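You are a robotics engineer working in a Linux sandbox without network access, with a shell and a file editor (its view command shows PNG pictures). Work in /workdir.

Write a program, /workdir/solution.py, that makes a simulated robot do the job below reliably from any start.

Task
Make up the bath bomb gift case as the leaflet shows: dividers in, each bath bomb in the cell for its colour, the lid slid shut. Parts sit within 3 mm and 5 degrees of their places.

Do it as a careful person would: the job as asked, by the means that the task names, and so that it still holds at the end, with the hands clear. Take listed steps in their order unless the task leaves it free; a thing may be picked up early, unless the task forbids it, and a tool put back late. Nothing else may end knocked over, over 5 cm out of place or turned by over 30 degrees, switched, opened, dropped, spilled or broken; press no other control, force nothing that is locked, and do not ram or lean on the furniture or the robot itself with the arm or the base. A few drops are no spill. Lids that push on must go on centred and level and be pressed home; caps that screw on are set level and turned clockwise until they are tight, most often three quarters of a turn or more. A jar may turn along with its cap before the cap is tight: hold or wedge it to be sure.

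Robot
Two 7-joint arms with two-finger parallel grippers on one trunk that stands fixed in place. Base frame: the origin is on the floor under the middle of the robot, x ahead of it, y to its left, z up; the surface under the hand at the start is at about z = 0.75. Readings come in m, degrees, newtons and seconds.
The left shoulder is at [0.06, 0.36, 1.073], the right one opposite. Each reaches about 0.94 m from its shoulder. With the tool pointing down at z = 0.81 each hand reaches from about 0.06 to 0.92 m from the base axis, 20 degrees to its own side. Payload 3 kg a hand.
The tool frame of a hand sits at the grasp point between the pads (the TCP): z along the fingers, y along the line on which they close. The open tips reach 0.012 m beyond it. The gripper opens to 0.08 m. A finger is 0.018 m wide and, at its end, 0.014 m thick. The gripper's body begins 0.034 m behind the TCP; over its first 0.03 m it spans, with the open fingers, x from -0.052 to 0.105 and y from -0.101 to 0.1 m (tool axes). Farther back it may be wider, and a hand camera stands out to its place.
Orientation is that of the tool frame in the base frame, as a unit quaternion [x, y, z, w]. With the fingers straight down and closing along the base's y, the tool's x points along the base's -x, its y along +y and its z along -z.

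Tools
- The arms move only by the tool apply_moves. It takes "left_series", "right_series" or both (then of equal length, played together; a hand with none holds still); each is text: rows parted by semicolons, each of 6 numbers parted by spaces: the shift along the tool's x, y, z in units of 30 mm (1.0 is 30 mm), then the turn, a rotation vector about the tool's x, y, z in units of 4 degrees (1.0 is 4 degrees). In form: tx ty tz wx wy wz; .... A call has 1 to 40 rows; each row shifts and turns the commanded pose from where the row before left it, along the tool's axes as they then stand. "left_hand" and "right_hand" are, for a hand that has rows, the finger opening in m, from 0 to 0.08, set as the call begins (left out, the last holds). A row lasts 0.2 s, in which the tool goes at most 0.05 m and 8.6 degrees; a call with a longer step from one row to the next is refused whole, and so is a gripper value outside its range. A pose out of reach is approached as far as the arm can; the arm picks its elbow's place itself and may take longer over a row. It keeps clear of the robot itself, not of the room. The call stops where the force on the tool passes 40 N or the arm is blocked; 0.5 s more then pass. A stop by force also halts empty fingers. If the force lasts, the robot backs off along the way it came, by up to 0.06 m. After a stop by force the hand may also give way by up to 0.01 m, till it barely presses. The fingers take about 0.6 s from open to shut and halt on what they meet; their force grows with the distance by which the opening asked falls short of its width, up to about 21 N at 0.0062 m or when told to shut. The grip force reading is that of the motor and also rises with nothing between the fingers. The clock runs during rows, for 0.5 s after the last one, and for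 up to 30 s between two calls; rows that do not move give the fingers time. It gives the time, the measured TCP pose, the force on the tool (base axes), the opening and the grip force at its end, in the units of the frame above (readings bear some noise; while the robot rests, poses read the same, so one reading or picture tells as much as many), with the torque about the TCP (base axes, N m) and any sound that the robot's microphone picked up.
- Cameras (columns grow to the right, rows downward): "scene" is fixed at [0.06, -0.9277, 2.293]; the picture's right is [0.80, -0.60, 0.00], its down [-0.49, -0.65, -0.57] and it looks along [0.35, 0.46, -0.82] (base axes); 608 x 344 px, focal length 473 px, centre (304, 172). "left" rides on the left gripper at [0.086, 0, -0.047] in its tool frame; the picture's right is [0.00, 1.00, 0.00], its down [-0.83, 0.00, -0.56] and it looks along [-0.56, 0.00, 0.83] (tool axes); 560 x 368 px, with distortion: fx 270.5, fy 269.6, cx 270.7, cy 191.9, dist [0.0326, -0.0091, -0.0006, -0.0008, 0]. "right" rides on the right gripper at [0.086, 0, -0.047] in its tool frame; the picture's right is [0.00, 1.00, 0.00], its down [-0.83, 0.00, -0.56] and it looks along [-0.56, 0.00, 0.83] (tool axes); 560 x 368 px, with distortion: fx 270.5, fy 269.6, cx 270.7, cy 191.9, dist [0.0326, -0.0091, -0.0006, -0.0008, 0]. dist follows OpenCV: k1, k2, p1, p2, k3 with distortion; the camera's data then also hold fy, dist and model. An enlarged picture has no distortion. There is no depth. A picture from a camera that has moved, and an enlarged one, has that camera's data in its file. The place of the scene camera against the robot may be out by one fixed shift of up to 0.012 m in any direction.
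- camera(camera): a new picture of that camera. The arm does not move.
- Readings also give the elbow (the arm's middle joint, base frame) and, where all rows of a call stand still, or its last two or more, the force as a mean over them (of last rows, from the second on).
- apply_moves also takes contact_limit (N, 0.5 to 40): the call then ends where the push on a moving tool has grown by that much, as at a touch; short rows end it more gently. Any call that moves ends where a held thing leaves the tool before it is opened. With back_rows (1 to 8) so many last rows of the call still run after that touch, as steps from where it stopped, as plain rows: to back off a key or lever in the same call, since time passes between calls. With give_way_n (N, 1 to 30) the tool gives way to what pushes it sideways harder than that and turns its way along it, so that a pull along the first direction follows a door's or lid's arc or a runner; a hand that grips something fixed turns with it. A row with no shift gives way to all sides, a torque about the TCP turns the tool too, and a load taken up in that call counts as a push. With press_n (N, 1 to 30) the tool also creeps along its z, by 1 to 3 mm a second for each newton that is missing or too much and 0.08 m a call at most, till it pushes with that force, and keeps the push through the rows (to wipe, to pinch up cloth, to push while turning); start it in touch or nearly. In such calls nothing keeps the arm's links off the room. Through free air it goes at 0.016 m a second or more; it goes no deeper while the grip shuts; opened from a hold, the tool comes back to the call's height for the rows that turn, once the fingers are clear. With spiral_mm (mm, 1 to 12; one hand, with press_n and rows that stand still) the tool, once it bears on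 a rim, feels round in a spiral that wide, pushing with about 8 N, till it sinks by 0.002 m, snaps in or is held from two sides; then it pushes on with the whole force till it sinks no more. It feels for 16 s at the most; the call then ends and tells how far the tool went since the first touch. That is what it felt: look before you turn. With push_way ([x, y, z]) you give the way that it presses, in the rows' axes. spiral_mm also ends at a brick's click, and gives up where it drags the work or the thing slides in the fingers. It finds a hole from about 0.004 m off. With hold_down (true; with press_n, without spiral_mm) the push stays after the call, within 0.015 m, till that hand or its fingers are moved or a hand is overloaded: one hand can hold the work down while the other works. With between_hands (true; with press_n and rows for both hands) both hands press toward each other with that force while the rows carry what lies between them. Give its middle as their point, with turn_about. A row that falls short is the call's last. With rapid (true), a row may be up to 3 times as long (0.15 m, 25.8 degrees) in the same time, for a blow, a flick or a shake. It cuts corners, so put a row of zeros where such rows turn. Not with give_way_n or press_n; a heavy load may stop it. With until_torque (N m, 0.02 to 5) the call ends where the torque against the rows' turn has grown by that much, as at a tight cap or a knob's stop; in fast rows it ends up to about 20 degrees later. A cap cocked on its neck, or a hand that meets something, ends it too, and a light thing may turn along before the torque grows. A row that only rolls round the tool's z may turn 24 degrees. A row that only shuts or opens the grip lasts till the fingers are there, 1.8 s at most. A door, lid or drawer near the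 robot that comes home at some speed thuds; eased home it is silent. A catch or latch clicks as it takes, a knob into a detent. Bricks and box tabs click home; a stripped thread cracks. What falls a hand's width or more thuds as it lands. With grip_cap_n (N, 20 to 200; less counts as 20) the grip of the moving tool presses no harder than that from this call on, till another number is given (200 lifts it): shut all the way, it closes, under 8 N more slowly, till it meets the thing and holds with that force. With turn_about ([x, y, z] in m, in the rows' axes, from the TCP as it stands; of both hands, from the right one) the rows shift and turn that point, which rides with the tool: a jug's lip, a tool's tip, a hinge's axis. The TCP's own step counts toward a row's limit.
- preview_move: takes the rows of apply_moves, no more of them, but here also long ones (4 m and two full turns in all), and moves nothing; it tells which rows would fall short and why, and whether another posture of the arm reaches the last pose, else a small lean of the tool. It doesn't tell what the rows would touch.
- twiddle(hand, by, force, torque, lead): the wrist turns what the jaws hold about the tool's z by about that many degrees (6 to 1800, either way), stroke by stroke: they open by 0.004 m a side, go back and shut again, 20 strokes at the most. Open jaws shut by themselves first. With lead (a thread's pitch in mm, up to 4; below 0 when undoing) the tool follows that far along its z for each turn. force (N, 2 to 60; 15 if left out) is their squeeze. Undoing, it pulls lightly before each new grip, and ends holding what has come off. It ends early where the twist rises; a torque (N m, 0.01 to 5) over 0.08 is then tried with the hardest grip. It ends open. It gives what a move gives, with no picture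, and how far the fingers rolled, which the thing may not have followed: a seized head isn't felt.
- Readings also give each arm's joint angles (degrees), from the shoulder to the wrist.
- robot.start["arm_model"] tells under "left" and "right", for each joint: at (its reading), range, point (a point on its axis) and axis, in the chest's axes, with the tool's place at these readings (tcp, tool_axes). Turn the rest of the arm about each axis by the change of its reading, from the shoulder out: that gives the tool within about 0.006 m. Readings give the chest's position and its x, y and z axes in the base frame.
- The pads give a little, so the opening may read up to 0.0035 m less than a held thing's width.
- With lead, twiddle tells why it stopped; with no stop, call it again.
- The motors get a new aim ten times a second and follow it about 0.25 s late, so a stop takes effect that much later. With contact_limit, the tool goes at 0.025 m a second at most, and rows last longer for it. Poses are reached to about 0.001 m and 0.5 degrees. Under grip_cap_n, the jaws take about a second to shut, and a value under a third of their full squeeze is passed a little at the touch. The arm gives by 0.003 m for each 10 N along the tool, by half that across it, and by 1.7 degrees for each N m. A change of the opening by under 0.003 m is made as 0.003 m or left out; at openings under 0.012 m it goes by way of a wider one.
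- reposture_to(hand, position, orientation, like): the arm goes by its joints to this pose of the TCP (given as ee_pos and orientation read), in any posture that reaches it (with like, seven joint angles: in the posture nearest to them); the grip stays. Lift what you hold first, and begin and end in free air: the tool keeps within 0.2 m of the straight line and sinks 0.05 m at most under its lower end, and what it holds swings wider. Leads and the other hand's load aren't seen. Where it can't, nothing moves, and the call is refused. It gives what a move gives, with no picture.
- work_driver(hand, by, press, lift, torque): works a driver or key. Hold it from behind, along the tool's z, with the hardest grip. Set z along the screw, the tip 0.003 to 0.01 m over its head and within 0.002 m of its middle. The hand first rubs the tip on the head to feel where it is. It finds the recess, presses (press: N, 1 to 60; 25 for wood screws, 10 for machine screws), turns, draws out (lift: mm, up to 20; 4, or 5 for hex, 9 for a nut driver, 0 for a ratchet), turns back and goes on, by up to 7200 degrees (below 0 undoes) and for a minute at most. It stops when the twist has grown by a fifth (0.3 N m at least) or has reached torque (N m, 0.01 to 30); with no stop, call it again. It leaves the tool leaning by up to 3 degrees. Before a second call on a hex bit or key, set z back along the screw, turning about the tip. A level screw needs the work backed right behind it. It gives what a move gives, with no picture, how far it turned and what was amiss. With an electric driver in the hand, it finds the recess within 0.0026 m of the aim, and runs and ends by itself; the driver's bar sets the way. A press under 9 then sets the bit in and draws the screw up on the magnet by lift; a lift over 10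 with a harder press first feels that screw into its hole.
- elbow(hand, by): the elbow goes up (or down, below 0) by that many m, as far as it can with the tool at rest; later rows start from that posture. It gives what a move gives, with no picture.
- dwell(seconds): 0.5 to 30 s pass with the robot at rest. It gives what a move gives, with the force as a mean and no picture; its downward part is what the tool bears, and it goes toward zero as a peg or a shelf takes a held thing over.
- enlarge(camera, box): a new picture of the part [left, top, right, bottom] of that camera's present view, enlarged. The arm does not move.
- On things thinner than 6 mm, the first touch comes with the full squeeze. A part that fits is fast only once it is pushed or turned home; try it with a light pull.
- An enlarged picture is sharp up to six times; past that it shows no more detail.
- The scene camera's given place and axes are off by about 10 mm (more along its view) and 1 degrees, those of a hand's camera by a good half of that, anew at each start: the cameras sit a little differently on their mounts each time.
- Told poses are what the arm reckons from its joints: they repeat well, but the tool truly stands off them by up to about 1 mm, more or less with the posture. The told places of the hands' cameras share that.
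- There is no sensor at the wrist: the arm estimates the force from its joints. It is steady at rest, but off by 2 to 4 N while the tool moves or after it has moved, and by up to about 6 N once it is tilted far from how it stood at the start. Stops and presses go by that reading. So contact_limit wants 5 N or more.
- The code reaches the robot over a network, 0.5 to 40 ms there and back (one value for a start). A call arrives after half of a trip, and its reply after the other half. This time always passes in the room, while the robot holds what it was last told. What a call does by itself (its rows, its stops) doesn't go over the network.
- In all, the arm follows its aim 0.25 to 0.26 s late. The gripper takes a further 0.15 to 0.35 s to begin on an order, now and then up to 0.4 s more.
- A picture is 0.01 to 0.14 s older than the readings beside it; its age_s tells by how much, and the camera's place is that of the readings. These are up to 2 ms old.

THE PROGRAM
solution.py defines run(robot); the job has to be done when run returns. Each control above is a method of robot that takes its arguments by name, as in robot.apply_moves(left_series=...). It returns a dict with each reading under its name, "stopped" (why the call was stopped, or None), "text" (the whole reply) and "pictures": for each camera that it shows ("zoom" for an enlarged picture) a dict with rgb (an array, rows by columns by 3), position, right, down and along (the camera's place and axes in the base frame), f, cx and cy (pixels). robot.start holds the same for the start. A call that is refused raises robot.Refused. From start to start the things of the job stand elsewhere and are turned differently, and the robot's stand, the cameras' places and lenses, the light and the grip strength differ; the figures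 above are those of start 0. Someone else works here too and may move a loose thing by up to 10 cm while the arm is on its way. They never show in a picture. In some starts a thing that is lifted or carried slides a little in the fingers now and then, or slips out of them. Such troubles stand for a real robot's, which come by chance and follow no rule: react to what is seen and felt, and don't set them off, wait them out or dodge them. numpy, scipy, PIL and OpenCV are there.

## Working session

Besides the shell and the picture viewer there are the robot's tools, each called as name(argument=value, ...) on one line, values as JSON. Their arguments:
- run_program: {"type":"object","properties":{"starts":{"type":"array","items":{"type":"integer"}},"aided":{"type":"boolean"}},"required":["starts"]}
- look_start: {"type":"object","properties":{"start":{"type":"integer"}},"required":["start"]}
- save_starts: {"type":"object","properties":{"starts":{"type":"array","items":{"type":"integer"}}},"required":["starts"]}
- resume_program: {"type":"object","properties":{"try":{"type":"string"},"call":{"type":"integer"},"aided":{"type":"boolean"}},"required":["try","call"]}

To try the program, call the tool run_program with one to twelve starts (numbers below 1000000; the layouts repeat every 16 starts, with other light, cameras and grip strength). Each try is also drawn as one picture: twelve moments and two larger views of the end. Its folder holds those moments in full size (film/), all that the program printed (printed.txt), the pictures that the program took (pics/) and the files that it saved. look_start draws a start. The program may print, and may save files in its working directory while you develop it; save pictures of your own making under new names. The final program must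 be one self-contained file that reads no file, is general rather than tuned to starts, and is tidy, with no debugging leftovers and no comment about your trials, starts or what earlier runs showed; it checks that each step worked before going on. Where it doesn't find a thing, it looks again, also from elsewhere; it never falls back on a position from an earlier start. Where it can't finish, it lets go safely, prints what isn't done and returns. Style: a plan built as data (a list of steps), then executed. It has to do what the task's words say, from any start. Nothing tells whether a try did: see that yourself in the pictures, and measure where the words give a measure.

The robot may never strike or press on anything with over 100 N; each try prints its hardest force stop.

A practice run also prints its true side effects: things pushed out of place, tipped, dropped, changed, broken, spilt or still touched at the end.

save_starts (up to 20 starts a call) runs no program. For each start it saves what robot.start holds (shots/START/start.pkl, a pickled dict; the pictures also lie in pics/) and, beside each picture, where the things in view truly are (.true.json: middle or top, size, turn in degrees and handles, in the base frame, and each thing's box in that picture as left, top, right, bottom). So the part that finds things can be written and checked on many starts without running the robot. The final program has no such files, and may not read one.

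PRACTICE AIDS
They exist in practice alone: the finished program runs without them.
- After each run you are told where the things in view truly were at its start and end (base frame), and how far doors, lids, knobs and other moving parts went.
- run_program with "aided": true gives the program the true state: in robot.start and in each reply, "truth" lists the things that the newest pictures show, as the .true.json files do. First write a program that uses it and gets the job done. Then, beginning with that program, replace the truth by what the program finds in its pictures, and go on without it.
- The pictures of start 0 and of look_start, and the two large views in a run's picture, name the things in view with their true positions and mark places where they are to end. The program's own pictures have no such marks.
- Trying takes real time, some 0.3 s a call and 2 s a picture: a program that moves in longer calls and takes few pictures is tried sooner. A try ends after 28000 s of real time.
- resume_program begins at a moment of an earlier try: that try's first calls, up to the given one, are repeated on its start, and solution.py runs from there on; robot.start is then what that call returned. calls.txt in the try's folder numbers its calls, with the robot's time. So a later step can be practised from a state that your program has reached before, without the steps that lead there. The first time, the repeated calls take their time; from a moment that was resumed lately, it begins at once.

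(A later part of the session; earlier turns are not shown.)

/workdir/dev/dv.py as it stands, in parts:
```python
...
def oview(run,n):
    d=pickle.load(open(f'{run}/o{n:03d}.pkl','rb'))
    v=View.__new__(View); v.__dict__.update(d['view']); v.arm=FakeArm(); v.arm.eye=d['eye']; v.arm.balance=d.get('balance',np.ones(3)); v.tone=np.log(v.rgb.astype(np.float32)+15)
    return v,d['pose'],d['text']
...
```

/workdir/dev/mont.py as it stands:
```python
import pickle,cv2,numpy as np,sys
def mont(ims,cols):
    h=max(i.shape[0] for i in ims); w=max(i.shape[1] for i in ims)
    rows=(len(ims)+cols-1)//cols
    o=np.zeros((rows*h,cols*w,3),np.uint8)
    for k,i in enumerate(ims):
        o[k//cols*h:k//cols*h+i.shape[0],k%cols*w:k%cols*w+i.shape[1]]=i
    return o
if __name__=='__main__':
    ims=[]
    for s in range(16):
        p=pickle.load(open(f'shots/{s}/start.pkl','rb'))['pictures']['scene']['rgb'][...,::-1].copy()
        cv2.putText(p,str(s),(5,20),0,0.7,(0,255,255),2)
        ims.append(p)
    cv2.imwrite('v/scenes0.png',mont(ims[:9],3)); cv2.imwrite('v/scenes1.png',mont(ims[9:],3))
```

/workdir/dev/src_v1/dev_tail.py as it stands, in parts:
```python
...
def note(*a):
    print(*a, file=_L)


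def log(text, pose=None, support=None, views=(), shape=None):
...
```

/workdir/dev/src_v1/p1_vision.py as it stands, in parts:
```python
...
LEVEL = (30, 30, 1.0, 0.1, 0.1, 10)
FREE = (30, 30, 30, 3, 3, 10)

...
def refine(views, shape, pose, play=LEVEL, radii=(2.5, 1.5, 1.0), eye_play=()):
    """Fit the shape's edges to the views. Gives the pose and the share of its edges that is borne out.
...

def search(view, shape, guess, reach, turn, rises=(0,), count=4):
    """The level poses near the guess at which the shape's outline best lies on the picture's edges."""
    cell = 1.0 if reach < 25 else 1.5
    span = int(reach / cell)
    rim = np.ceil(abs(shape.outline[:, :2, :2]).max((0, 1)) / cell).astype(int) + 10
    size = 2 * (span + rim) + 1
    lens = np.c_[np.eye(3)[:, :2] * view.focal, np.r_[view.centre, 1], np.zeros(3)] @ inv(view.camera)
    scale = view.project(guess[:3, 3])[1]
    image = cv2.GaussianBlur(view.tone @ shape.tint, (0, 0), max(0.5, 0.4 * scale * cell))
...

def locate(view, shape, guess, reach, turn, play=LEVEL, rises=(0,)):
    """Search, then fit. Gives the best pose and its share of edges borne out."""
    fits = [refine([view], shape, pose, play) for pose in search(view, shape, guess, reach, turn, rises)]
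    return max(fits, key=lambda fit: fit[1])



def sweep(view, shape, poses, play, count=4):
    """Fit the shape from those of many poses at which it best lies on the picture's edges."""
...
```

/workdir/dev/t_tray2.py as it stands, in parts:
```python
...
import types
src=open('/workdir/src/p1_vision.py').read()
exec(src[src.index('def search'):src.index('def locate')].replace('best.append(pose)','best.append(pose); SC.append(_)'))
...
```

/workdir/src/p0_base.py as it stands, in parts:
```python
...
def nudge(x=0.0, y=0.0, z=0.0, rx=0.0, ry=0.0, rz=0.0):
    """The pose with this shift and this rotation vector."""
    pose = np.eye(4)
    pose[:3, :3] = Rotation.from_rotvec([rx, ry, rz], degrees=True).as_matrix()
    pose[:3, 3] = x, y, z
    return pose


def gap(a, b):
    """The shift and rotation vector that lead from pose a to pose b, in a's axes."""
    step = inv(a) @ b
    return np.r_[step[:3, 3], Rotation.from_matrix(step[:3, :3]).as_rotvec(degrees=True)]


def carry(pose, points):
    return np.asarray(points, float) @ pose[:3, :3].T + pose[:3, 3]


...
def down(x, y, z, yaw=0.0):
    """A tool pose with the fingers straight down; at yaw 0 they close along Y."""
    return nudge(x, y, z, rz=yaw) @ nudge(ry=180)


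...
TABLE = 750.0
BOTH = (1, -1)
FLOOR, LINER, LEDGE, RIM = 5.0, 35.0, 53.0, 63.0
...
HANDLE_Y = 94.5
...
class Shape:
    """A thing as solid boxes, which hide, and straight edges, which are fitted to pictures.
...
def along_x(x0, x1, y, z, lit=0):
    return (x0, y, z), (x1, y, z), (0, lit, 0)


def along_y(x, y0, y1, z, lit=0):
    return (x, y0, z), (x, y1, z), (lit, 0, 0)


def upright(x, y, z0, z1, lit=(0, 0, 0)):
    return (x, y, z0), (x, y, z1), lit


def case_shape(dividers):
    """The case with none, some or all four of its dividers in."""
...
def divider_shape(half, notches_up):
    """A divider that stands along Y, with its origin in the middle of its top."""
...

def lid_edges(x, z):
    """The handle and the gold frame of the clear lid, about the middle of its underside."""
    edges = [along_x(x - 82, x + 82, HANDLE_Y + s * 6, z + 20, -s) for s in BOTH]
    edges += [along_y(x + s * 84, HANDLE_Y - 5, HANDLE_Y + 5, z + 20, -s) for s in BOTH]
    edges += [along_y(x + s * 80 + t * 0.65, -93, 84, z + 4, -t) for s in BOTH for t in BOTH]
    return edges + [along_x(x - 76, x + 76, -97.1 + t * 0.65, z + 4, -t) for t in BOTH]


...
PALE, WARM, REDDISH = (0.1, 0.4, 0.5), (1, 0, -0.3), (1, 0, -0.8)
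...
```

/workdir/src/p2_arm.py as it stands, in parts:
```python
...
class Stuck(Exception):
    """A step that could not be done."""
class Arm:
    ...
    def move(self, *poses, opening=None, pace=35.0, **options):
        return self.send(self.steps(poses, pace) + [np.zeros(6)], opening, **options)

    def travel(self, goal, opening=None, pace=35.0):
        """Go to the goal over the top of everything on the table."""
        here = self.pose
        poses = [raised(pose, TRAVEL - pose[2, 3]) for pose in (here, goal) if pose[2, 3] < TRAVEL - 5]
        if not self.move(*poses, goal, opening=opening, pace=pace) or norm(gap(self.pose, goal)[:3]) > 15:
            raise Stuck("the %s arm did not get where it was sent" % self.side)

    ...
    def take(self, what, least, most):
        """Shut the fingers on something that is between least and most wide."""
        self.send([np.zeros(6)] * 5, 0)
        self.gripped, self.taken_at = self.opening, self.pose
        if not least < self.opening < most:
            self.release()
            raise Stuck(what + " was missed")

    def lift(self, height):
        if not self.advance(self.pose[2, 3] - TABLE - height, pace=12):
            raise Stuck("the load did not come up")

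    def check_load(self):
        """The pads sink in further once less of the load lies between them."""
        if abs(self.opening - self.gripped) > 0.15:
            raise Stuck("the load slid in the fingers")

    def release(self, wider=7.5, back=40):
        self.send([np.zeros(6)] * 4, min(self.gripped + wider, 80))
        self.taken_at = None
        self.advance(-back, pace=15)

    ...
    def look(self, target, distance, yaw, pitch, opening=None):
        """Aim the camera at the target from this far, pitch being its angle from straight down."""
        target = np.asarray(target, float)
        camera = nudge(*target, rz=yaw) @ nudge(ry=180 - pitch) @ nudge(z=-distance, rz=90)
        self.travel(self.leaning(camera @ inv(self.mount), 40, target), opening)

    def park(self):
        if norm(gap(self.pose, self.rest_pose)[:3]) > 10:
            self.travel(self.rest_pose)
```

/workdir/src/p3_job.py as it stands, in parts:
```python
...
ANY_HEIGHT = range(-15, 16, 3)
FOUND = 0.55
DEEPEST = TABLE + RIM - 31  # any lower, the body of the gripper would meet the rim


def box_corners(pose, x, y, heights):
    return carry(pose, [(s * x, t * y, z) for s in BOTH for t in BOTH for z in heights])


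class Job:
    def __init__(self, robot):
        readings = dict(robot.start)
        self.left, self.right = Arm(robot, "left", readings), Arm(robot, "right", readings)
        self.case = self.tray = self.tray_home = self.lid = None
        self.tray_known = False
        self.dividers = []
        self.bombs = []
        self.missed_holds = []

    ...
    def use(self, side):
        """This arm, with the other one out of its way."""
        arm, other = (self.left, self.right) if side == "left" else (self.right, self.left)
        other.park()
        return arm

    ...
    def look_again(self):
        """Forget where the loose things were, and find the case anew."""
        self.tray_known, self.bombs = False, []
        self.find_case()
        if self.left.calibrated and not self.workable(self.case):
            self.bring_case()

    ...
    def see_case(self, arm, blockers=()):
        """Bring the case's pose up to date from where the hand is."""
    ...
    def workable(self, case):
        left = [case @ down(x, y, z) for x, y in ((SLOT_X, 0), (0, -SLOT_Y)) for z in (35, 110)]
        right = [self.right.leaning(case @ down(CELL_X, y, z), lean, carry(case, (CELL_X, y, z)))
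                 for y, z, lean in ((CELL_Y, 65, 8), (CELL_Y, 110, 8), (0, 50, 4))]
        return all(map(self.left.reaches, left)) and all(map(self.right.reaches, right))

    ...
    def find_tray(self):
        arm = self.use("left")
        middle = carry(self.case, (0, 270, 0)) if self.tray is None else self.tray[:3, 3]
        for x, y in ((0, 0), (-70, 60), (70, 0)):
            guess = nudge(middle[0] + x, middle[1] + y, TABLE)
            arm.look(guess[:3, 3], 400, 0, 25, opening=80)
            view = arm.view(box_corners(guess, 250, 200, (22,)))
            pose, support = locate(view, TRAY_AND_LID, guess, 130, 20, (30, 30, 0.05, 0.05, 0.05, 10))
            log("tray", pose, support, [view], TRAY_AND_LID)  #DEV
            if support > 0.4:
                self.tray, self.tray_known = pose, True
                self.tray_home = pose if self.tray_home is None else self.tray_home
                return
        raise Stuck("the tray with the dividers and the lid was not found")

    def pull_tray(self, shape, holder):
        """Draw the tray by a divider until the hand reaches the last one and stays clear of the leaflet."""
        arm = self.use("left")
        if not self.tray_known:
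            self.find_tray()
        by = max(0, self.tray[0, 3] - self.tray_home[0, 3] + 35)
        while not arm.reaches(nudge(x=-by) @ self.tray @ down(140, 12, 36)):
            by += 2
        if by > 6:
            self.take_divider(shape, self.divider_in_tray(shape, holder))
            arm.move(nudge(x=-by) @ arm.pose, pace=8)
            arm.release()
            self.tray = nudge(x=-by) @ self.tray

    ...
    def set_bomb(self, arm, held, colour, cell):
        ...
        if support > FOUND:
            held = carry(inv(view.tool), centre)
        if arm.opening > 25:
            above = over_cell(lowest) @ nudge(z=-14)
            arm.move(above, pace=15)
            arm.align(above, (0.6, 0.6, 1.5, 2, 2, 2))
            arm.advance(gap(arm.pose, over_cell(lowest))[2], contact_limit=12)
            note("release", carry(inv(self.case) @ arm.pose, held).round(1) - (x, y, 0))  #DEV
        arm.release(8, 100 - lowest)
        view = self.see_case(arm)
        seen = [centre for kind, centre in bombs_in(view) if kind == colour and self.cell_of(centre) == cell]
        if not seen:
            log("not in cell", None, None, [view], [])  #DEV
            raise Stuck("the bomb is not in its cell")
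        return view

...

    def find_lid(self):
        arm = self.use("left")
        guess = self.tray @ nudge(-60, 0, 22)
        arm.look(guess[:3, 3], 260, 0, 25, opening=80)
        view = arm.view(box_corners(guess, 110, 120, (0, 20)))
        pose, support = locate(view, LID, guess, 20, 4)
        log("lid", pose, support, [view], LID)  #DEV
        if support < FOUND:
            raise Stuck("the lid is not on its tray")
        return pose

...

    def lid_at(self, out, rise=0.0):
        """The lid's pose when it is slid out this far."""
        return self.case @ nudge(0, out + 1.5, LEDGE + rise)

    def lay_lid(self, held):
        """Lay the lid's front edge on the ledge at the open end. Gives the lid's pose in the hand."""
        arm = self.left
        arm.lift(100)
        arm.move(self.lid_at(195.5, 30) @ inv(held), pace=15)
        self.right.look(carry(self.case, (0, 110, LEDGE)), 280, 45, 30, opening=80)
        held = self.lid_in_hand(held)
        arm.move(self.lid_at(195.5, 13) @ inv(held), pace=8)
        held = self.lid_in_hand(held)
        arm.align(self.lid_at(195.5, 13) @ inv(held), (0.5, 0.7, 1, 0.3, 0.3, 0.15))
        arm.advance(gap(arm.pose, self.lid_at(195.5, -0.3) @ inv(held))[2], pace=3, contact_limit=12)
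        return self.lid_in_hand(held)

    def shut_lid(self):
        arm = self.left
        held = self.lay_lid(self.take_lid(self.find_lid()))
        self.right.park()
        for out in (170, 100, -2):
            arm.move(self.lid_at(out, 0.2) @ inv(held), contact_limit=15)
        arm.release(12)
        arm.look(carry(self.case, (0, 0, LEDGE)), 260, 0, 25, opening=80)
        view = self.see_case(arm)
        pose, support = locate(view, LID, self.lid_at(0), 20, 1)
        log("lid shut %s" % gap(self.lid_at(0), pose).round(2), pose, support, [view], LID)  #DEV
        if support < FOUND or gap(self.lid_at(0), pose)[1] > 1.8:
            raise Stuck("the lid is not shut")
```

```bash
cd /workdir && cat > dev/t_lid.py <<'E'
exec(open('/workdir/dev/dv.py').read())
import re
def lid(w):
    e=[along_x(-82,82,HANDLE_Y+s*6,20,-s) for s in BOTH]+[along_y(s*84,HANDLE_Y-5,HANDLE_Y+5,20,-s) for s in BOTH]
    e+=[along_y(s*80+t*w,-93,84,4,-t) for s in BOTH for t in BOTH]+[along_x(-76,76,-97.1+t*w,4,-t) for t in BOTH]
    return Shape([((-84, HANDLE_Y - 6, 4), (84, HANDLE_Y + 6, 20))],e,[upright(s * 84, HANDLE_Y + t * 6, 6, 18) for s in BOTH for t in BOTH], WARM)
HAND=np.array([((-32,-101,-200),(32,101,-34)),((0,-35,-200),(105,35,-34)),((-12,-25,-40),(12,25,12))],float)
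S=[lid(w) for w in (0.65,0.8,0.95,1.1)]
for r in sorted(glob.glob('/workdir/runs/021_start*')):
    L=open(r+'/log.txt').read()
    for kind in ('lid \\[','lid held','lid shut'):
        ns=re.findall(r'\n'+kind+r'.*#(\d+)',L)[:2]
        if not ns: continue
        v,p,t=oview(r,int(ns[-1]))
        if 'held' in kind: v.blockers=v.blockers+[(p@down(0,HANDLE_Y,18.5),HAND)]
        F=[refine([v],s,p,(3,3,3,2,1,1),(1.5,1,1)) for s in S]
        print(r[-2:],kind[:8],*['%.2f %5.2f %5.2f |'%(s,*carry(inv(p)@q,(0,-100,0))[[0,2]]) for q,s in F])
E
python3 dev/t_lid.py
```

```text
32 lid \[ 0.87  0.05 -0.28 | 0.97 -0.05 -0.22 | 0.98 -0.18 -0.18 | 0.86 -0.27 -0.10 |
32 lid held 0.90  0.01 -0.27 | 0.94  0.02 -0.34 | 0.94  0.03 -0.34 | 0.94  0.19 -0.57 |
32 lid shut 0.88  0.01 -0.04 | 0.88  0.02 -0.09 | 0.88 -0.04 -0.11 | 0.82 -0.15 -0.22 |
33 lid \[ 0.66 -0.07 -0.74 | 0.73 -0.04 -1.05 | 0.81 -0.08 -0.62 | 0.84 -0.09 -0.28 |
33 lid held 0.88  0.05 -0.05 | 0.90  0.10 -0.26 | 0.91  0.11 -0.28 | 0.92  0.25 -0.52 |
33 lid shut 0.67  0.04 -0.11 | 0.79  0.08 -0.36 | 0.80  0.08 -0.49 | 0.80  0.10 -0.61 |
35 lid \[ 0.72 -0.19  0.03 | 0.82 -0.02 -0.48 | 0.86 -0.06 -0.46 | 0.93 -0.13 -0.37 |
35 lid held 0.95 -0.03  0.03 | 0.95 -0.02 -0.00 | 0.96  0.06 -0.20 | 0.88  0.30 -0.54 |
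35 lid shut 0.80  0.02 -0.18 | 0.84  0.07 -0.39 | 0.84  0.10 -0.42 | 0.84  0.20 -0.59 |
36 lid \[ 0.75  0.03 -0.26 | 0.92  0.05 -0.64 | 0.84 -0.01 -0.64 | 0.81 -0.13 -0.56 |
36 lid held 0.88  0.02 -0.12 | 0.94 -0.02 -0.16 | 0.95 -0.02 -0.11 | 0.95 -0.02 -0.09 |
36 lid shut 0.87  0.05 -0.36 | 0.88  0.10 -0.51 | 0.88  0.09 -0.57 | 0.88  0.05 -0.63 |
37 lid \[ 0.65 -0.05 -0.16 | 0.73 -0.16  0.07 | 0.76 -0.25  0.18 | 0.86 -0.38  0.21 |
37 lid held 0.92  0.00  0.09 | 0.95 -0.06  0.09 | 0.96 -0.02 -0.03 | 0.94  0.17 -0.43 |
37 lid shut 0.72  0.04  0.10 | 0.83  0.09 -0.26 | 0.84  0.12 -0.35 | 0.83  0.20 -0.40 |
38 lid \[ 0.98 -0.08  0.27 | 0.99 -0.14  0.42 | 0.98 -0.21  0.45 | 0.82 -0.35  0.56 |
38 lid held 0.55  0.55 -0.02 | 0.77  0.33  0.32 | 0.82  0.20 -0.47 | 0.82  0.17 -0.34 |
39 lid \[ 0.87  0.06 -0.35 | 0.95 -0.03 -0.22 | 0.95 -0.15 -0.20 | 0.84 -0.25 -0.15 |
39 lid held 0.92  0.05 -0.39 | 0.96 -0.00 -0.52 | 0.94  0.03 -0.69 | 0.89  0.15 -0.94 |
39 lid shut 0.85  0.01 -0.19 | 0.85  0.05 -0.33 | 0.86  0.08 -0.45 | 0.78  0.36 -0.66 |
41 lid \[ 0.91  0.00 -0.44 | 0.97 -0.08 -0.02 | 0.98 -0.15  0.14 | 0.88 -0.16  0.25 |
41 lid held 0.71  0.20 -0.97 | 0.84 -0.12 -0.46 | 0.92 -0.19 -0.38 | 0.95 -0.20 -0.38 |
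41 lid shut 0.88 -0.06  0.18 | 0.88 -0.04  0.15 | 0.91 -0.07  0.08 | 0.88 -0.17 -0.09 |
43 lid \[ 0.96  0.01 -0.34 | 0.98 -0.10  0.00 | 0.95 -0.22  0.07 | 0.82 -0.26  0.07 |
43 lid held 0.94  0.01 -0.14 | 0.97  0.01 -0.03 | 0.97  0.05 -0.13 | 0.94  0.14 -0.38 |
43 lid shut 0.91  0.00  0.00 | 0.92 -0.02 -0.03 | 0.91 -0.17 -0.15 | 0.86 -0.29 -0.43 |
44 lid \[ 0.85  0.03 -0.15 | 0.96 -0.06 -0.10 | 0.97 -0.16 -0.03 | 0.84 -0.23  0.05 |
44 lid held 0.97  0.01 -0.23 | 0.97 -0.00 -0.24 | 0.97  0.05 -0.38 | 0.90  0.26 -0.71 |
44 lid shut 0.74 -0.06  0.15 | 0.74  0.02 -0.30 | 0.73  0.12 -0.56 | 0.71  0.37 -0.73 |
```

```bash
cd /workdir && cp -r src dev/src_v2 && python3 - <<'E'
import re
def sub(f,a,b):
    s=open(f).read(); assert s.count(a)==1,(f,a,s.count(a)); open(f,'w').write(s.replace(a,b))
def between(f,a,b,new):
    s=open(f).read(); i=s.index(a); j=s.index(b,i) if b else len(s); open(f,'w').write(s[:i]+new+s[j:])
p0,p1,p2,p3,p4=['src/'+n for n in ('p0_base.py','p1_vision.py','p2_arm.py','p3_job.py','p4_plan.py')]
between(p0,'def lid_edges',None,'''def lid_shape():
    """The handle and the gold frame of the clear lid, about the middle of its underside."""
    outline = [along_x(-82, 82, HANDLE_Y + s * 6, 20, -s) for s in BOTH]
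    outline += [along_y(s * 84, HANDLE_Y - 5, HANDLE_Y + 5, 20, -s) for s in BOTH]
    outline += [along_y(s * 80 + t * 0.9, -93, 84, 4, -t) for s in BOTH for t in BOTH]
    outline += [along_x(-76, 76, -97.1 + t * 0.9, 4, -t) for t in BOTH]
    details = [upright(s * 84, HANDLE_Y + t * 6, 6, 18) for s in BOTH for t in BOTH]
    return Shape([((-84, HANDLE_Y - 6, 4), (84, HANDLE_Y + 6, 20))], outline, details, WARM)


def tray_shape():
    """The rim of the dark tray that holds the dividers and the lid."""
    outline = [along_y(s * 160.5, -112, 112, 18, s) for s in BOTH] + [along_x(-147, 147, s * 125, 18, s) for s in BOTH]
    return Shape([((-160, -125, 0), (160, 125, 4))], outline, [], REDDISH)


PALE, WARM, REDDISH = (0.1, 0.4, 0.5), (1, 0, -0.3), (1, 0, -0.8)
CASES = [case_shape(dividers) for dividers in range(5)]
LONG, SHORT = divider_shape(94.3, True), divider_shape(85.3, False)
LID, TRAY = lid_shape(), tray_shape()
LID_ON_TRAY = nudge(-60, 1.5, 22)
BOMB_BOX = np.array([((-21, -21, -21), (21, 21, 21))])
HAND_BOXES = np.array([((-32, -101, -200), (32, 101, -34)), ((0, -35, -200), (105, 35, -34)),
                       ((-12, -25, -40), (12, 25, 12))])

''')
sub(p1,'''FREE = (30, 30, 30, 3, 3, 10)''','''FLAT = (30, 30, 0.05, 0.05, 0.05, 10)
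FREE = (30, 30, 30, 3, 3, 10)''')
sub(p1,'''def locate(view, shape, guess, reach, turn, play=LEVEL, rises=(0,)):''','''def locate(view, shape, guess, reach, turn, play=LEVEL, rises=(0,), count=4):''')
sub(p1,'''search(view, shape, guess, reach, turn, rises)]
    return max(fits, key=lambda fit: fit[1])

''','''search(view, shape, guess, reach, turn, rises, count)]
    return max(fits, key=lambda fit: fit[1])
''')
sub(p1,"def search(view, shape, guess, reach, turn, rises=(0,), count=4):","def search(view, shape, guess, reach, turn, rises, count):")
sub(p2,'''        if abs(self.opening - self.gripped) > 0.15:
            raise Stuck("the load slid in the fingers")
''','''        if self.opening < self.gripped - 0.15:
            raise Stuck("the load slid in the fingers")
''')
between(p3,'        middle = carry(self.case, (0, 270, 0))','    def pull_tray','''        middle = self.case @ nudge(y=270) if self.tray is None else self.tray
        for x, y in ((0, 0), (-70, 60), (70, 0)):
            pose = nudge(middle[0, 3] + x, middle[1, 3] + y, TABLE)
            for reach, turn in ((130, 20), (15, 3)):
                arm.look(pose[:3, 3], 400, 0, 22, opening=80)
                view = arm.view(box_corners(pose, 170 + reach, 135 + reach, (18,)))
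                pose, support = locate(view, TRAY, pose, reach, turn, FLAT, count=1)
                log("tray", pose, support, [view], TRAY)  #DEV
            if support > 0.45:
                self.tray, self.tray_known = pose, True
                self.tray_home = pose if self.tray_home is None else self.tray_home
                return
        raise Stuck("the tray with the dividers and the lid was not found")

''')
sub(p3,'''        self.case = self.tray = self.tray_home = self.lid = None
        self.tray_known = False
''','''        self.case = self.tray = self.tray_home = None
        self.tray_known = self.lid_on = False
''')
sub(p3,'''        arm.release(8, 100 - lowest)
        view = self.see_case(arm)
''','''        arm.release(8, 100 - lowest)
        if cell[0] < 0:
            arm.move(nudge(x=40) @ arm.pose)
        view = self.see_case(arm)
''')
between(p3,'    def find_lid',None,'''    def lid_at(self, out, rise=0.0):
        """The lid's pose when it is slid out this far."""
        return self.case @ nudge(0, out + 1.5, LEDGE + rise)

    def find_lid(self):
        arm = self.use("left")
        guess = self.tray @ LID_ON_TRAY
        for distance, reach, turn, play, rises in ((260, 20, 4, LEVEL, (0,)), (380, 130, 30, FREE, (-22, -8, 0, 14))):
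            arm.look(guess[:3, 3], distance, 0, 25, opening=80)
            view = arm.view(box_corners(guess, 90 + reach, 100 + reach, (0, 20)))
            pose, support = locate(view, LID, guess, reach, turn, play, rises)
            log("lid", pose, support, [view], LID)  #DEV
            if support > FOUND:
                return pose
        raise Stuck("the lid was not found")

    def lid_on_case(self):
        """The pose of the lid over the cells: in its grooves, or riding on one rail or on both."""
        arm = self.use("left")
        arm.look(carry(self.case, (0, 0, LEDGE)), 260, 0, 25, opening=80)
        view = self.see_case(arm)
        view.blockers = view.blockers[:1]
        poses = [self.lid_at(out, rise) @ nudge(x, ry=roll) for rise, roll in ((5, 3.2), (0, 0), (5, -3.2), (10, 0))
                 for out in range(-3, 25) for x in range(-3, 4)]
        pose, support = sweep(view, LID, poses, (2, 2, 1, 0.5, 0.5, 1))
        log("lid shut %s" % gap(self.lid_at(0), pose).round(2), pose, support, [view], LID)  #DEV
        if support < FOUND:
            raise Stuck("the lid is not seen on the case")
        return pose

    def take_lid(self, pose):
        """Grip the lid by its handle. Gives its pose in the hand."""
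        arm = self.left
        hold = pose @ down(0, HANDLE_Y, 17.5)
        arm.travel(hold @ nudge(z=-25), opening=28)
        arm.move(hold, contact_limit=12)
        arm.take("the handle of the lid", 8, 15)
        return inv(arm.pose) @ pose

    def lid_in_hand(self, held):
        """The lid's pose in the left hand, as the right camera sees it before the case's open end."""
        self.left.check_load()
        hand = [(self.left.pose, HAND_BOXES)]
        self.see_case(self.right, hand)
        guess = self.left.pose @ held
        view = self.right.view(box_corners(guess, 95, 105, (-10, 10)))
        view.blockers += hand
        about = nudge(0, HANDLE_Y, 12)
        poses = [guess @ about @ nudge(x, 0, z, rx=sag) @ inv(about)
                 for x in range(-3, 4) for z in range(-8, 3) for sag in np.arange(-4, 5, 0.5)]
        pose, support = sweep(view, LID, poses, (3, 3, 3, 2, 1, 1))
        log("lid held %s" % gap(guess, pose).round(2), pose, support, [view], LID)  #DEV
        if support < FOUND:
            raise Stuck("the lid is not seen in the hand")
        return inv(self.left.pose) @ pose

    def start_lid(self, held):
        """Lay the lid's front edge on the ledge, swaying so that it drops between the rails, and start it
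        under their lips."""
        def nose_down(out, x=0.0, rise=0.0):
            return self.lid_at(out, rise - 0.5) @ nudge(x, rx=0.6) @ inv(held)

        for sway in (3.5, 5):
            zigzag = ((0, 9), (sway, 7), (-sway, 5), (sway, 3), (-sway, 1), (0, 0))
            self.left.move(*[nose_down(LID_OUT, x, rise) for x, rise in zigzag], pace=3)
            self.left.move(nose_down(LID_OUT - 21), pace=4, contact_limit=15)
            lid = self.left.pose @ self.lid_in_hand(held)
            _, y, z = carry(inv(self.case) @ lid, [(s * 89, -100.5, 0) for s in BOTH]).max(0)
            note("front edge", round(y, 1), round(z, 1))  #DEV
            if y < 81 and z < LEDGE + 3.5:
                return
            self.left.move(nose_down(LID_OUT), pace=4)
        raise Stuck("the lid does not go into its grooves")

    def slide_lid(self, held):
        arm = self.left
        arm.lift(100)
        arm.move(self.lid_at(LID_OUT, 30) @ inv(held), pace=15)
        self.right.look(carry(self.case, (0, 110, LEDGE)), 280, 45, 30, opening=80)
        held = self.lid_in_hand(held)
        arm.move(self.lid_at(LID_OUT, 14) @ inv(held), pace=8)
        held = self.lid_in_hand(held)
        try:
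            self.start_lid(held)
            self.right.park()
            arm.move(*[self.lid_at(out, 0.2) @ inv(held) for out in (140, -2)], contact_limit=15)
            if gap(self.lid_at(0), arm.pose @ held)[1] > 10:
                raise Stuck("the lid jams in its grooves")
        except Stuck:
            arm.move(self.lid_at(LID_OUT + 5, 0.2) @ inv(held), pace=8)
            self.right.park()
            raise
        arm.release(12)

    def is_shut(self, lid):
        _, y, z = abs(carry(inv(self.lid_at(0)) @ lid, [(s * 89, 0, 0) for s in BOTH])).max(0)
        return y < 2.2 and z < 4

    def shut_lid(self):
        arm = self.left
        if self.lid_on:
            lid = self.lid_on_case()
            if self.is_shut(lid):
                return
            held = self.take_lid(lid)
            arm.move(self.case @ nudge(y=LID_OUT) @ inv(self.case) @ arm.pose, pace=8)
            arm.taken_at, self.lid_on = self.tray @ LID_ON_TRAY @ inv(held), False
        else:
            held = self.take_lid(self.find_lid())
        self.slide_lid(held)
        self.lid_on = True
        if not self.is_shut(self.lid_on_case()):
            raise Stuck("the lid is not shut")
''')
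sub(p3,'''FOUND = 0.55
''','''FOUND = 0.55
LID_OUT = 195.5  # the lid's front edge then lies on the ledge, just short of the lips
''')
sub(p3,'''        if self.left.calibrated and not self.workable(self.case):''','''        if self.left.calibrated and not self.lid_on and not self.workable(self.case):''')
E
dev/build.sh dev
```

```text
1220 solution.py
```

run_program(starts=[34,38,40,44,45,46,47,41], aided=true)

```text
start 34: the program ran to its end; ended at 667 s after 494 calls; force stops 0; side effects: none; picture: runs/022_start34/film.png
truly, at the start (base frame, m): wooden gift case middle [0.76, 0.016, 0.781], turned -88.0 degrees; long divider middle [0.769, 0.265, 0.77], turned -90.0 degrees; short divider middle [0.825, 0.265, 0.77], turned -90.0 degrees; long divider middle [0.741, 0.265, 0.77], turned -90.0 degrees; short divider middle [0.797, 0.265, 0.77], turned -90.0 degrees; pink bath bomb middle [0.603, -0.179, 0.78], turned -89.0 degrees; pink bath bomb middle [0.605, -0.245, 0.78], turned -89.0 degrees; yellow bath bomb middle [0.606, -0.31, 0.78], turned -89.0 degrees; blue bath bomb middle [0.669, -0.177, 0.78], turned -89.0 degrees; yellow bath bomb middle [0.616, -0.412, 0.772], turned 32.0 degrees; pink bath bomb middle [0.734, -0.409, 0.772], turned -75.0 degrees; blue bath bomb middle [0.735, -0.175, 0.78], turned -89.0 degrees; blue bath bomb middle [0.737, -0.241, 0.78], turned -89.0 degrees; yellow bath bomb middle [0.738, -0.307, 0.78], turned -89.0 degrees; sliding lid middle [0.625, 0.267, 0.782], turned -90.0 degrees; white kit tray middle [0.671, -0.243, 0.759], turned -89.0 degrees
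truly, at the end (base frame, m): wooden gift case middle [0.693, 0.001, 0.781], turned -89.0 degrees; long divider middle [0.665, 0.0, 0.771], turned -89.0 degrees; short divider middle [0.692, 0.032, 0.771], turned 1.0 degrees; long divider middle [0.721, 0.001, 0.771], turned -89.0 degrees; short divider middle [0.693, -0.031, 0.771], turned 1.0 degrees; pink bath bomb middle [0.75, 0.003, 0.777], turned -58.0 degrees; pink bath bomb middle [0.637, 0.065, 0.777], turned -58.0 degrees; yellow bath bomb middle [0.637, 0.003, 0.777], turned -87.0 degrees; blue bath bomb middle [0.693, 0.004, 0.777], turned -88.0 degrees; yellow bath bomb middle [0.751, -0.058, 0.777], turned 33.0 degrees; pink bath bomb middle [0.694, -0.06, 0.777], turned -75.0 degrees; blue bath bomb middle [0.75, 0.067, 0.777], turned -58.0 degrees; blue bath bomb middle [0.637, -0.059, 0.777], turned -62.0 degrees; yellow bath bomb middle [0.692, 0.066, 0.777], turned -87.0 degrees; sliding lid middle [0.694, 0.002, 0.813], turned -89.0 degrees; grey kit tray middle [0.65, 0.265, 0.761], turned -90.0 degrees
slide the lid shut: the lid does not go into its grooves
slide the lid shut: the lid does not go into its grooves
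slide the lid shut: the lid does not go into its grooves

start 38: the program ran to its end; ended at 439 s after 333 calls; force stops 0; side effects: none; picture: runs/022_start38/film.png
truly, at the start (base frame, m): wooden gift case middle [0.595, -0.041, 0.781], turned -91.0 degrees; long divider middle [0.676, 0.214, 0.77], turned -89.0 degrees; short divider middle [0.732, 0.215, 0.77], turned -89.0 degrees; long divider middle [0.648, 0.214, 0.77], turned -89.0 degrees; short divider middle [0.704, 0.215, 0.77], turned -89.0 degrees; pink bath bomb middle [0.492, -0.227, 0.78], turned -87.0 degrees; pink bath bomb middle [0.495, -0.292, 0.78], turned -87.0 degrees; yellow bath bomb middle [0.498, -0.358, 0.78], turned -87.0 degrees; blue bath bomb middle [0.558, -0.223, 0.78], turned -87.0 degrees; yellow bath bomb middle [0.573, -0.473, 0.772], turned 66.0 degrees; pink bath bomb middle [0.564, -0.355, 0.78], turned -87.0 degrees; blue bath bomb middle [0.624, -0.22, 0.78], turned -87.0 degrees; blue bath bomb middle [0.627, -0.286, 0.78], turned -87.0 degrees; yellow bath bomb middle [0.63, -0.352, 0.78], turned -87.0 degrees; sliding lid middle [0.532, 0.214, 0.782], turned -89.0 degrees; white kit tray middle [0.561, -0.289, 0.759], turned -87.0 degrees
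truly, at the end (base frame, m): wooden gift case middle [0.593, -0.043, 0.781], turned -92.0 degrees; long divider middle [0.565, -0.042, 0.771], turned -92.0 degrees; short divider middle [0.594, -0.012, 0.771], turned -2.0 degrees; long divider middle [0.621, -0.044, 0.771], turned -92.0 degrees; short divider middle [0.592, -0.074, 0.771], turned -1.0 degrees; pink bath bomb middle [0.65, -0.044, 0.777], turned -64.0 degrees; pink bath bomb middle [0.539, 0.021, 0.777], turned -59.0 degrees; yellow bath bomb middle [0.537, -0.041, 0.777], turned -89.0 degrees; blue bath bomb middle [0.652, 0.018, 0.777], turned -88.0 degrees; yellow bath bomb middle [0.648, -0.107, 0.777], turned 64.0 degrees; pink bath bomb middle [0.592, -0.106, 0.777], turned -89.0 degrees; blue bath bomb middle [0.593, -0.043, 0.777], turned -64.0 degrees; blue bath bomb middle [0.536, -0.104, 0.777], turned -63.0 degrees; yellow bath bomb middle [0.596, 0.019, 0.777], turned -89.0 degrees; sliding lid middle [0.593, -0.041, 0.813], turned -92.0 degrees; white kit tray middle [0.562, -0.287, 0.759], turned -87.0 degrees

start 40: the program ran to its end; ended at 450 s after 339 calls; force stops 0; side effects: none; picture: runs/022_start40/film.png
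truly, at the start (base frame, m): wooden gift case middle [0.781, 0.014, 0.781], turned -90.0 degrees; long divider middle [0.817, 0.261, 0.77], turned -89.0 degrees; short divider middle [0.873, 0.262, 0.77], turned -89.0 degrees; long divider middle [0.789, 0.261, 0.77], turned -89.0 degrees; short divider middle [0.845, 0.261, 0.77], turned -89.0 degrees; pink bath bomb middle [0.619, -0.164, 0.78], turned -91.0 degrees; pink bath bomb middle [0.618, -0.23, 0.78], turned -91.0 degrees; yellow bath bomb middle [0.618, -0.296, 0.78], turned -91.0 degrees; blue bath bomb middle [0.685, -0.164, 0.78], turned -91.0 degrees; yellow bath bomb middle [0.68, -0.418, 0.772], turned -125.0 degrees; pink bath bomb middle [0.798, -0.415, 0.772], turned 44.0 degrees; blue bath bomb middle [0.751, -0.165, 0.78], turned -91.0 degrees; blue bath bomb middle [0.75, -0.231, 0.78], turned -91.0 degrees; yellow bath bomb middle [0.75, -0.297, 0.78], turned -91.0 degrees; sliding lid middle [0.673, 0.261, 0.782], turned -89.0 degrees; grey kit tray middle [0.733, 0.26, 0.761], turned -89.0 degrees
truly, at the end (base frame, m): wooden gift case middle [0.696, 0.014, 0.781], turned -90.0 degrees; long divider middle [0.668, 0.014, 0.771], turned -90.0 degrees; short divider middle [0.696, 0.046, 0.771], turned 0.0 degrees; long divider middle [0.724, 0.015, 0.771], turned -89.0 degrees; short divider middle [0.696, -0.017, 0.771], turned 0.0 degrees; pink bath bomb middle [0.753, 0.015, 0.777], turned -120.0 degrees; pink bath bomb middle [0.64, 0.077, 0.777], turned -120.0 degrees; yellow bath bomb middle [0.64, 0.013, 0.777], turned -90.0 degrees; blue bath bomb middle [0.697, 0.015, 0.777], turned -89.0 degrees; yellow bath bomb middle [0.753, -0.048, 0.777], turned -124.0 degrees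; pink bath bomb middle [0.697, -0.048, 0.777], turned 45.0 degrees; blue bath bomb middle [0.748, 0.077, 0.777], turned -152.0 degrees; blue bath bomb middle [0.64, -0.048, 0.777], turned -60.0 degrees; yellow bath bomb middle [0.696, 0.078, 0.777], turned -90.0 degrees; sliding lid middle [0.697, 0.016, 0.813], turned -90.0 degrees; grey kit tray middle [0.699, 0.26, 0.761], turned -89.0 degrees

start 44: the program ran to its end; ended at 468 s after 355 calls; force stops 0; side effects: none; picture: runs/022_start44/film.png
truly, at the start (base frame, m): wooden gift case middle [0.707, 0.049, 0.781], turned -93.0 degrees; long divider middle [0.769, 0.315, 0.77], turned -90.0 degrees; short divider middle [0.825, 0.315, 0.77], turned -90.0 degrees; long divider middle [0.741, 0.315, 0.77], turned -90.0 degrees; short divider middle [0.797, 0.315, 0.77], turned -90.0 degrees; pink bath bomb middle [0.587, -0.125, 0.78], turned -90.0 degrees; pink bath bomb middle [0.587, -0.191, 0.78], turned -90.0 degrees; yellow bath bomb middle [0.587, -0.257, 0.78], turned -90.0 degrees; blue bath bomb middle [0.653, -0.125, 0.78], turned -90.0 degrees; yellow bath bomb middle [0.718, -0.37, 0.772], turned 145.0 degrees; pink bath bomb middle [0.619, -0.344, 0.772], turned 100.0 degrees; blue bath bomb middle [0.719, -0.125, 0.78], turned -90.0 degrees; blue bath bomb middle [0.719, -0.191, 0.78], turned -90.0 degrees; yellow bath bomb middle [0.719, -0.257, 0.78], turned -90.0 degrees; sliding lid middle [0.625, 0.317, 0.782], turned -90.0 degrees; grey kit tray middle [0.685, 0.315, 0.761], turned -90.0 degrees
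truly, at the end (base frame, m): wooden gift case middle [0.67, 0.047, 0.781], turned -90.0 degrees; long divider middle [0.642, 0.047, 0.771], turned -90.0 degrees; short divider middle [0.67, 0.079, 0.771], turned 0.0 degrees; long divider middle [0.698, 0.047, 0.771], turned -90.0 degrees; short divider middle [0.67, 0.016, 0.771], turned 0.0 degrees; pink bath bomb middle [0.727, 0.047, 0.777], turned -130.0 degrees; pink bath bomb middle [0.613, 0.109, 0.777], turned -60.0 degrees; yellow bath bomb middle [0.614, 0.048, 0.777], turned -90.0 degrees; blue bath bomb middle [0.671, 0.047, 0.777], turned -90.0 degrees; yellow bath bomb middle [0.727, -0.015, 0.777], turned 145.0 degrees; pink bath bomb middle [0.67, -0.014, 0.777], turned 100.0 degrees; blue bath bomb middle [0.727, 0.11, 0.777], turned -64.0 degrees; blue bath bomb middle [0.614, -0.014, 0.777], turned -65.0 degrees; yellow bath bomb middle [0.671, 0.11, 0.777], turned -90.0 degrees; sliding lid middle [0.67, 0.049, 0.813], turned -90.0 degrees; grey kit tray middle [0.651, 0.315, 0.761], turned -90.0 degrees

start 45: the program ran to its end; ended at 472 s after 357 calls; force stops 0; side effects: none; picture: runs/022_start45/film.png
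truly, at the start (base frame, m): wooden gift case middle [0.59, 0.109, 0.781], turned -89.0 degrees; long divider middle [0.665, 0.368, 0.77], turned -89.0 degrees; short divider middle [0.721, 0.369, 0.77], turned -89.0 degrees; long divider middle [0.637, 0.367, 0.77], turned -89.0 degrees; short divider middle [0.693, 0.368, 0.77], turned -89.0 degrees; pink bath bomb middle [0.478, -0.07, 0.78], turned -88.0 degrees; pink bath bomb middle [0.48, -0.136, 0.78], turned -88.0 degrees; yellow bath bomb middle [0.482, -0.202, 0.78], turned -88.0 degrees; blue bath bomb middle [0.544, -0.068, 0.78], turned -88.0 degrees; yellow bath bomb middle [0.511, -0.302, 0.772], turned -73.0 degrees; pink bath bomb middle [0.548, -0.2, 0.78], turned -88.0 degrees; blue bath bomb middle [0.61, -0.066, 0.78], turned -88.0 degrees; blue bath bomb middle [0.612, -0.132, 0.78], turned -88.0 degrees; yellow bath bomb middle [0.608, -0.318, 0.772], turned -43.0 degrees; sliding lid middle [0.521, 0.367, 0.782], turned -89.0 degrees; grey kit tray middle [0.581, 0.366, 0.761], turned -89.0 degrees
truly, at the end (base frame, m): wooden gift case middle [0.589, 0.11, 0.781], turned -89.0 degrees; long divider middle [0.56, 0.11, 0.771], turned -89.0 degrees; short divider middle [0.589, 0.141, 0.771], turned 1.0 degrees; long divider middle [0.617, 0.11, 0.771], turned -89.0 degrees; short divider middle [0.589, 0.078, 0.771], turned 1.0 degrees; pink bath bomb middle [0.645, 0.111, 0.777], turned -118.0 degrees; pink bath bomb middle [0.532, 0.173, 0.777], turned -57.0 degrees; yellow bath bomb middle [0.588, 0.172, 0.777], turned -87.0 degrees; blue bath bomb middle [0.645, 0.173, 0.777], turned -88.0 degrees; yellow bath bomb middle [0.533, 0.109, 0.777], turned -72.0 degrees; pink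 bath bomb middle [0.59, 0.048, 0.777], turned -87.0 degrees; blue bath bomb middle [0.589, 0.11, 0.777], turned -67.0 degrees; blue bath bomb middle [0.533, 0.047, 0.777], turned -88.0 degrees; yellow bath bomb middle [0.646, 0.048, 0.777], turned -43.0 degrees; sliding lid middle [0.588, 0.111, 0.813], turned -89.0 degrees; grey kit tray middle [0.548, 0.366, 0.761], turned -88.0 degrees

start 46: the program ran to its end; ended at 468 s after 361 calls; force stops 0; side effects: none; picture: runs/022_start46/film.png
truly, at the start (base frame, m): wooden gift case middle [0.732, -0.101, 0.781], turned -98.0 degrees; long divider middle [0.766, 0.183, 0.77], turned -88.0 degrees; short divider middle [0.822, 0.184, 0.77], turned -88.0 degrees; long divider middle [0.738, 0.182, 0.77], turned -88.0 degrees; short divider middle [0.794, 0.183, 0.77], turned -88.0 degrees; pink bath bomb middle [0.565, -0.306, 0.78], turned -92.0 degrees; pink bath bomb middle [0.562, -0.372, 0.78], turned -92.0 degrees; yellow bath bomb middle [0.56, -0.438, 0.78], turned -92.0 degrees; blue bath bomb middle [0.631, -0.309, 0.78], turned -92.0 degrees; yellow bath bomb middle [0.667, -0.571, 0.772], turned -166.0 degrees; pink bath bomb middle [0.626, -0.44, 0.78], turned -92.0 degrees; blue bath bomb middle [0.697, -0.311, 0.78], turned -92.0 degrees; blue bath bomb middle [0.694, -0.377, 0.78], turned -92.0 degrees; yellow bath bomb middle [0.692, -0.443, 0.78], turned -92.0 degrees; sliding lid middle [0.622, 0.181, 0.782], turned -88.0 degrees; grey kit tray middle [0.682, 0.18, 0.761], turned -88.0 degrees
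truly, at the end (base frame, m): wooden gift case middle [0.668, -0.101, 0.781], turned -90.0 degrees; long divider middle [0.64, -0.102, 0.771], turned -90.0 degrees; short divider middle [0.668, -0.071, 0.771], turned 0.0 degrees; long divider middle [0.697, -0.101, 0.771], turned -90.0 degrees; short divider middle [0.668, -0.133, 0.771], turned 0.0 degrees; pink bath bomb middle [0.726, -0.102, 0.777], turned -122.0 degrees; pink bath bomb middle [0.612, -0.039, 0.777], turned -122.0 degrees; yellow bath bomb middle [0.612, -0.101, 0.777], turned -92.0 degrees; blue bath bomb middle [0.725, -0.039, 0.777], turned -92.0 degrees; yellow bath bomb middle [0.725, -0.164, 0.777], turned -166.0 degrees; pink bath bomb middle [0.669, -0.164, 0.777], turned -92.0 degrees; blue bath bomb middle [0.669, -0.102, 0.777], turned -122.0 degrees; blue bath bomb middle [0.612, -0.164, 0.777], turned -117.0 degrees; yellow bath bomb middle [0.668, -0.039, 0.777], turned -92.0 degrees; sliding lid middle [0.667, -0.1, 0.813], turned -90.0 degrees; white kit tray middle [0.628, -0.374, 0.759], turned -92.0 degrees

start 47: the program ran to its end; ended at 472 s after 353 calls; force stops 0; side effects: none; picture: runs/022_start47/film.png
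truly, at the start (base frame, m): wooden gift case middle [0.71, -0.096, 0.781], turned -93.0 degrees; long divider middle [0.768, 0.198, 0.77], turned -87.0 degrees; short divider middle [0.824, 0.201, 0.77], turned -87.0 degrees; long divider middle [0.74, 0.196, 0.77], turned -87.0 degrees; short divider middle [0.796, 0.199, 0.77], turned -87.0 degrees; pink bath bomb middle [0.562, -0.279, 0.78], turned -86.0 degrees; pink bath bomb middle [0.567, -0.345, 0.78], turned -86.0 degrees; yellow bath bomb middle [0.572, -0.41, 0.78], turned -86.0 degrees; blue bath bomb middle [0.628, -0.274, 0.78], turned -86.0 degrees; yellow bath bomb middle [0.619, -0.503, 0.772], turned 127.0 degrees; pink bath bomb middle [0.638, -0.405, 0.78], turned -86.0 degrees; blue bath bomb middle [0.694, -0.269, 0.78], turned -86.0 degrees; blue bath bomb middle [0.699, -0.334, 0.78], turned -86.0 degrees; yellow bath bomb middle [0.749, -0.509, 0.772], turned -70.0 degrees; sliding lid middle [0.624, 0.191, 0.782], turned -87.0 degrees; white kit tray middle [0.633, -0.34, 0.759], turned -86.0 degrees
truly, at the end (base frame, m): wooden gift case middle [0.675, -0.096, 0.781], turned -90.0 degrees; long divider middle [0.646, -0.096, 0.771], turned -90.0 degrees; short divider middle [0.675, -0.064, 0.771], turned 0.0 degrees; long divider middle [0.703, -0.096, 0.771], turned -90.0 degrees; short divider middle [0.674, -0.127, 0.771], turned 0.0 degrees; pink bath bomb middle [0.731, -0.095, 0.777], turned -61.0 degrees; pink bath bomb middle [0.619, -0.033, 0.777], turned -55.0 degrees; yellow bath bomb middle [0.675, -0.033, 0.777], turned -86.0 degrees; blue bath bomb middle [0.732, -0.033, 0.777], turned -85.0 degrees; yellow bath bomb middle [0.619, -0.096, 0.777], turned 126.0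 degrees; pink bath bomb middle [0.675, -0.158, 0.777], turned -86.0 degrees; blue bath bomb middle [0.675, -0.095, 0.777], turned -61.0 degrees; blue bath bomb middle [0.618, -0.158, 0.777], turned -86.0 degrees; yellow bath bomb middle [0.731, -0.158, 0.777], turned -70.0 degrees; sliding lid middle [0.674, -0.094, 0.813], turned -90.0 degrees; white kit tray middle [0.633, -0.341, 0.759], turned -86.0 degrees

start 41: the program ran to its end; ended at 473 s after 349 calls; force stops 0; side effects: none; picture: runs/022_start41/film.png
truly, at the start (base frame, m): wooden gift case middle [0.761, 0.091, 0.781], turned -84.0 degrees; long divider middle [0.815, 0.35, 0.77], turned -92.0 degrees; short divider middle [0.871, 0.348, 0.77], turned -92.0 degrees; long divider middle [0.787, 0.351, 0.77], turned -92.0 degrees; short divider middle [0.843, 0.349, 0.77], turned -92.0 degrees; pink bath bomb middle [0.625, -0.13, 0.78], turned -85.0 degrees; pink bath bomb middle [0.631, -0.195, 0.78], turned -85.0 degrees; yellow bath bomb middle [0.637, -0.261, 0.78], turned -85.0 degrees; blue bath bomb middle [0.691, -0.124, 0.78], turned -85.0 degrees; yellow bath bomb middle [0.697, -0.189, 0.78], turned -85.0 degrees; pink bath bomb middle [0.703, -0.255, 0.78], turned -85.0 degrees; blue bath bomb middle [0.757, -0.118, 0.78], turned -85.0 degrees; blue bath bomb middle [0.763, -0.184, 0.78], turned -85.0 degrees; yellow bath bomb middle [0.708, -0.367, 0.772], turned 83.0 degrees; sliding lid middle [0.671, 0.358, 0.782], turned -92.0 degrees; white kit tray middle [0.697, -0.189, 0.759], turned -85.0 degrees
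truly, at the end (base frame, m): wooden gift case middle [0.547, 0.088, 0.781], turned -90.0 degrees; long divider middle [0.518, 0.088, 0.771], turned -90.0 degrees; short divider middle [0.546, 0.119, 0.771], turned 0.0 degrees; long divider middle [0.575, 0.088, 0.771], turned -90.0 degrees; short divider middle [0.546, 0.056, 0.771], turned 0.0 degrees; pink bath bomb middle [0.604, 0.089, 0.777], turned -65.0 degrees; pink bath bomb middle [0.487, 0.151, 0.777], turned -65.0 degrees; yellow bath bomb middle [0.492, 0.088, 0.777], turned -85.0 degrees; blue bath bomb middle [0.547, 0.088, 0.777], turned -90.0 degrees; yellow bath bomb middle [0.547, 0.151, 0.777], turned -86.0 degrees; pink bath bomb middle [0.548, 0.026, 0.777], turned -54.0 degrees; blue bath bomb middle [0.603, 0.152, 0.777], turned -90.0 degrees; blue bath bomb middle [0.491, 0.026, 0.777], turned -87.0 degrees; yellow bath bomb middle [0.605, 0.027, 0.777], turned 83.0 degrees; sliding lid middle [0.546, 0.09, 0.813], turned -90.0 degrees; grey kit tray middle [0.632, 0.354, 0.761], turned -92.0 degrees
bring the case within reach: the case is not where it was
fit the far long divider: the divider is not in its holder
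```

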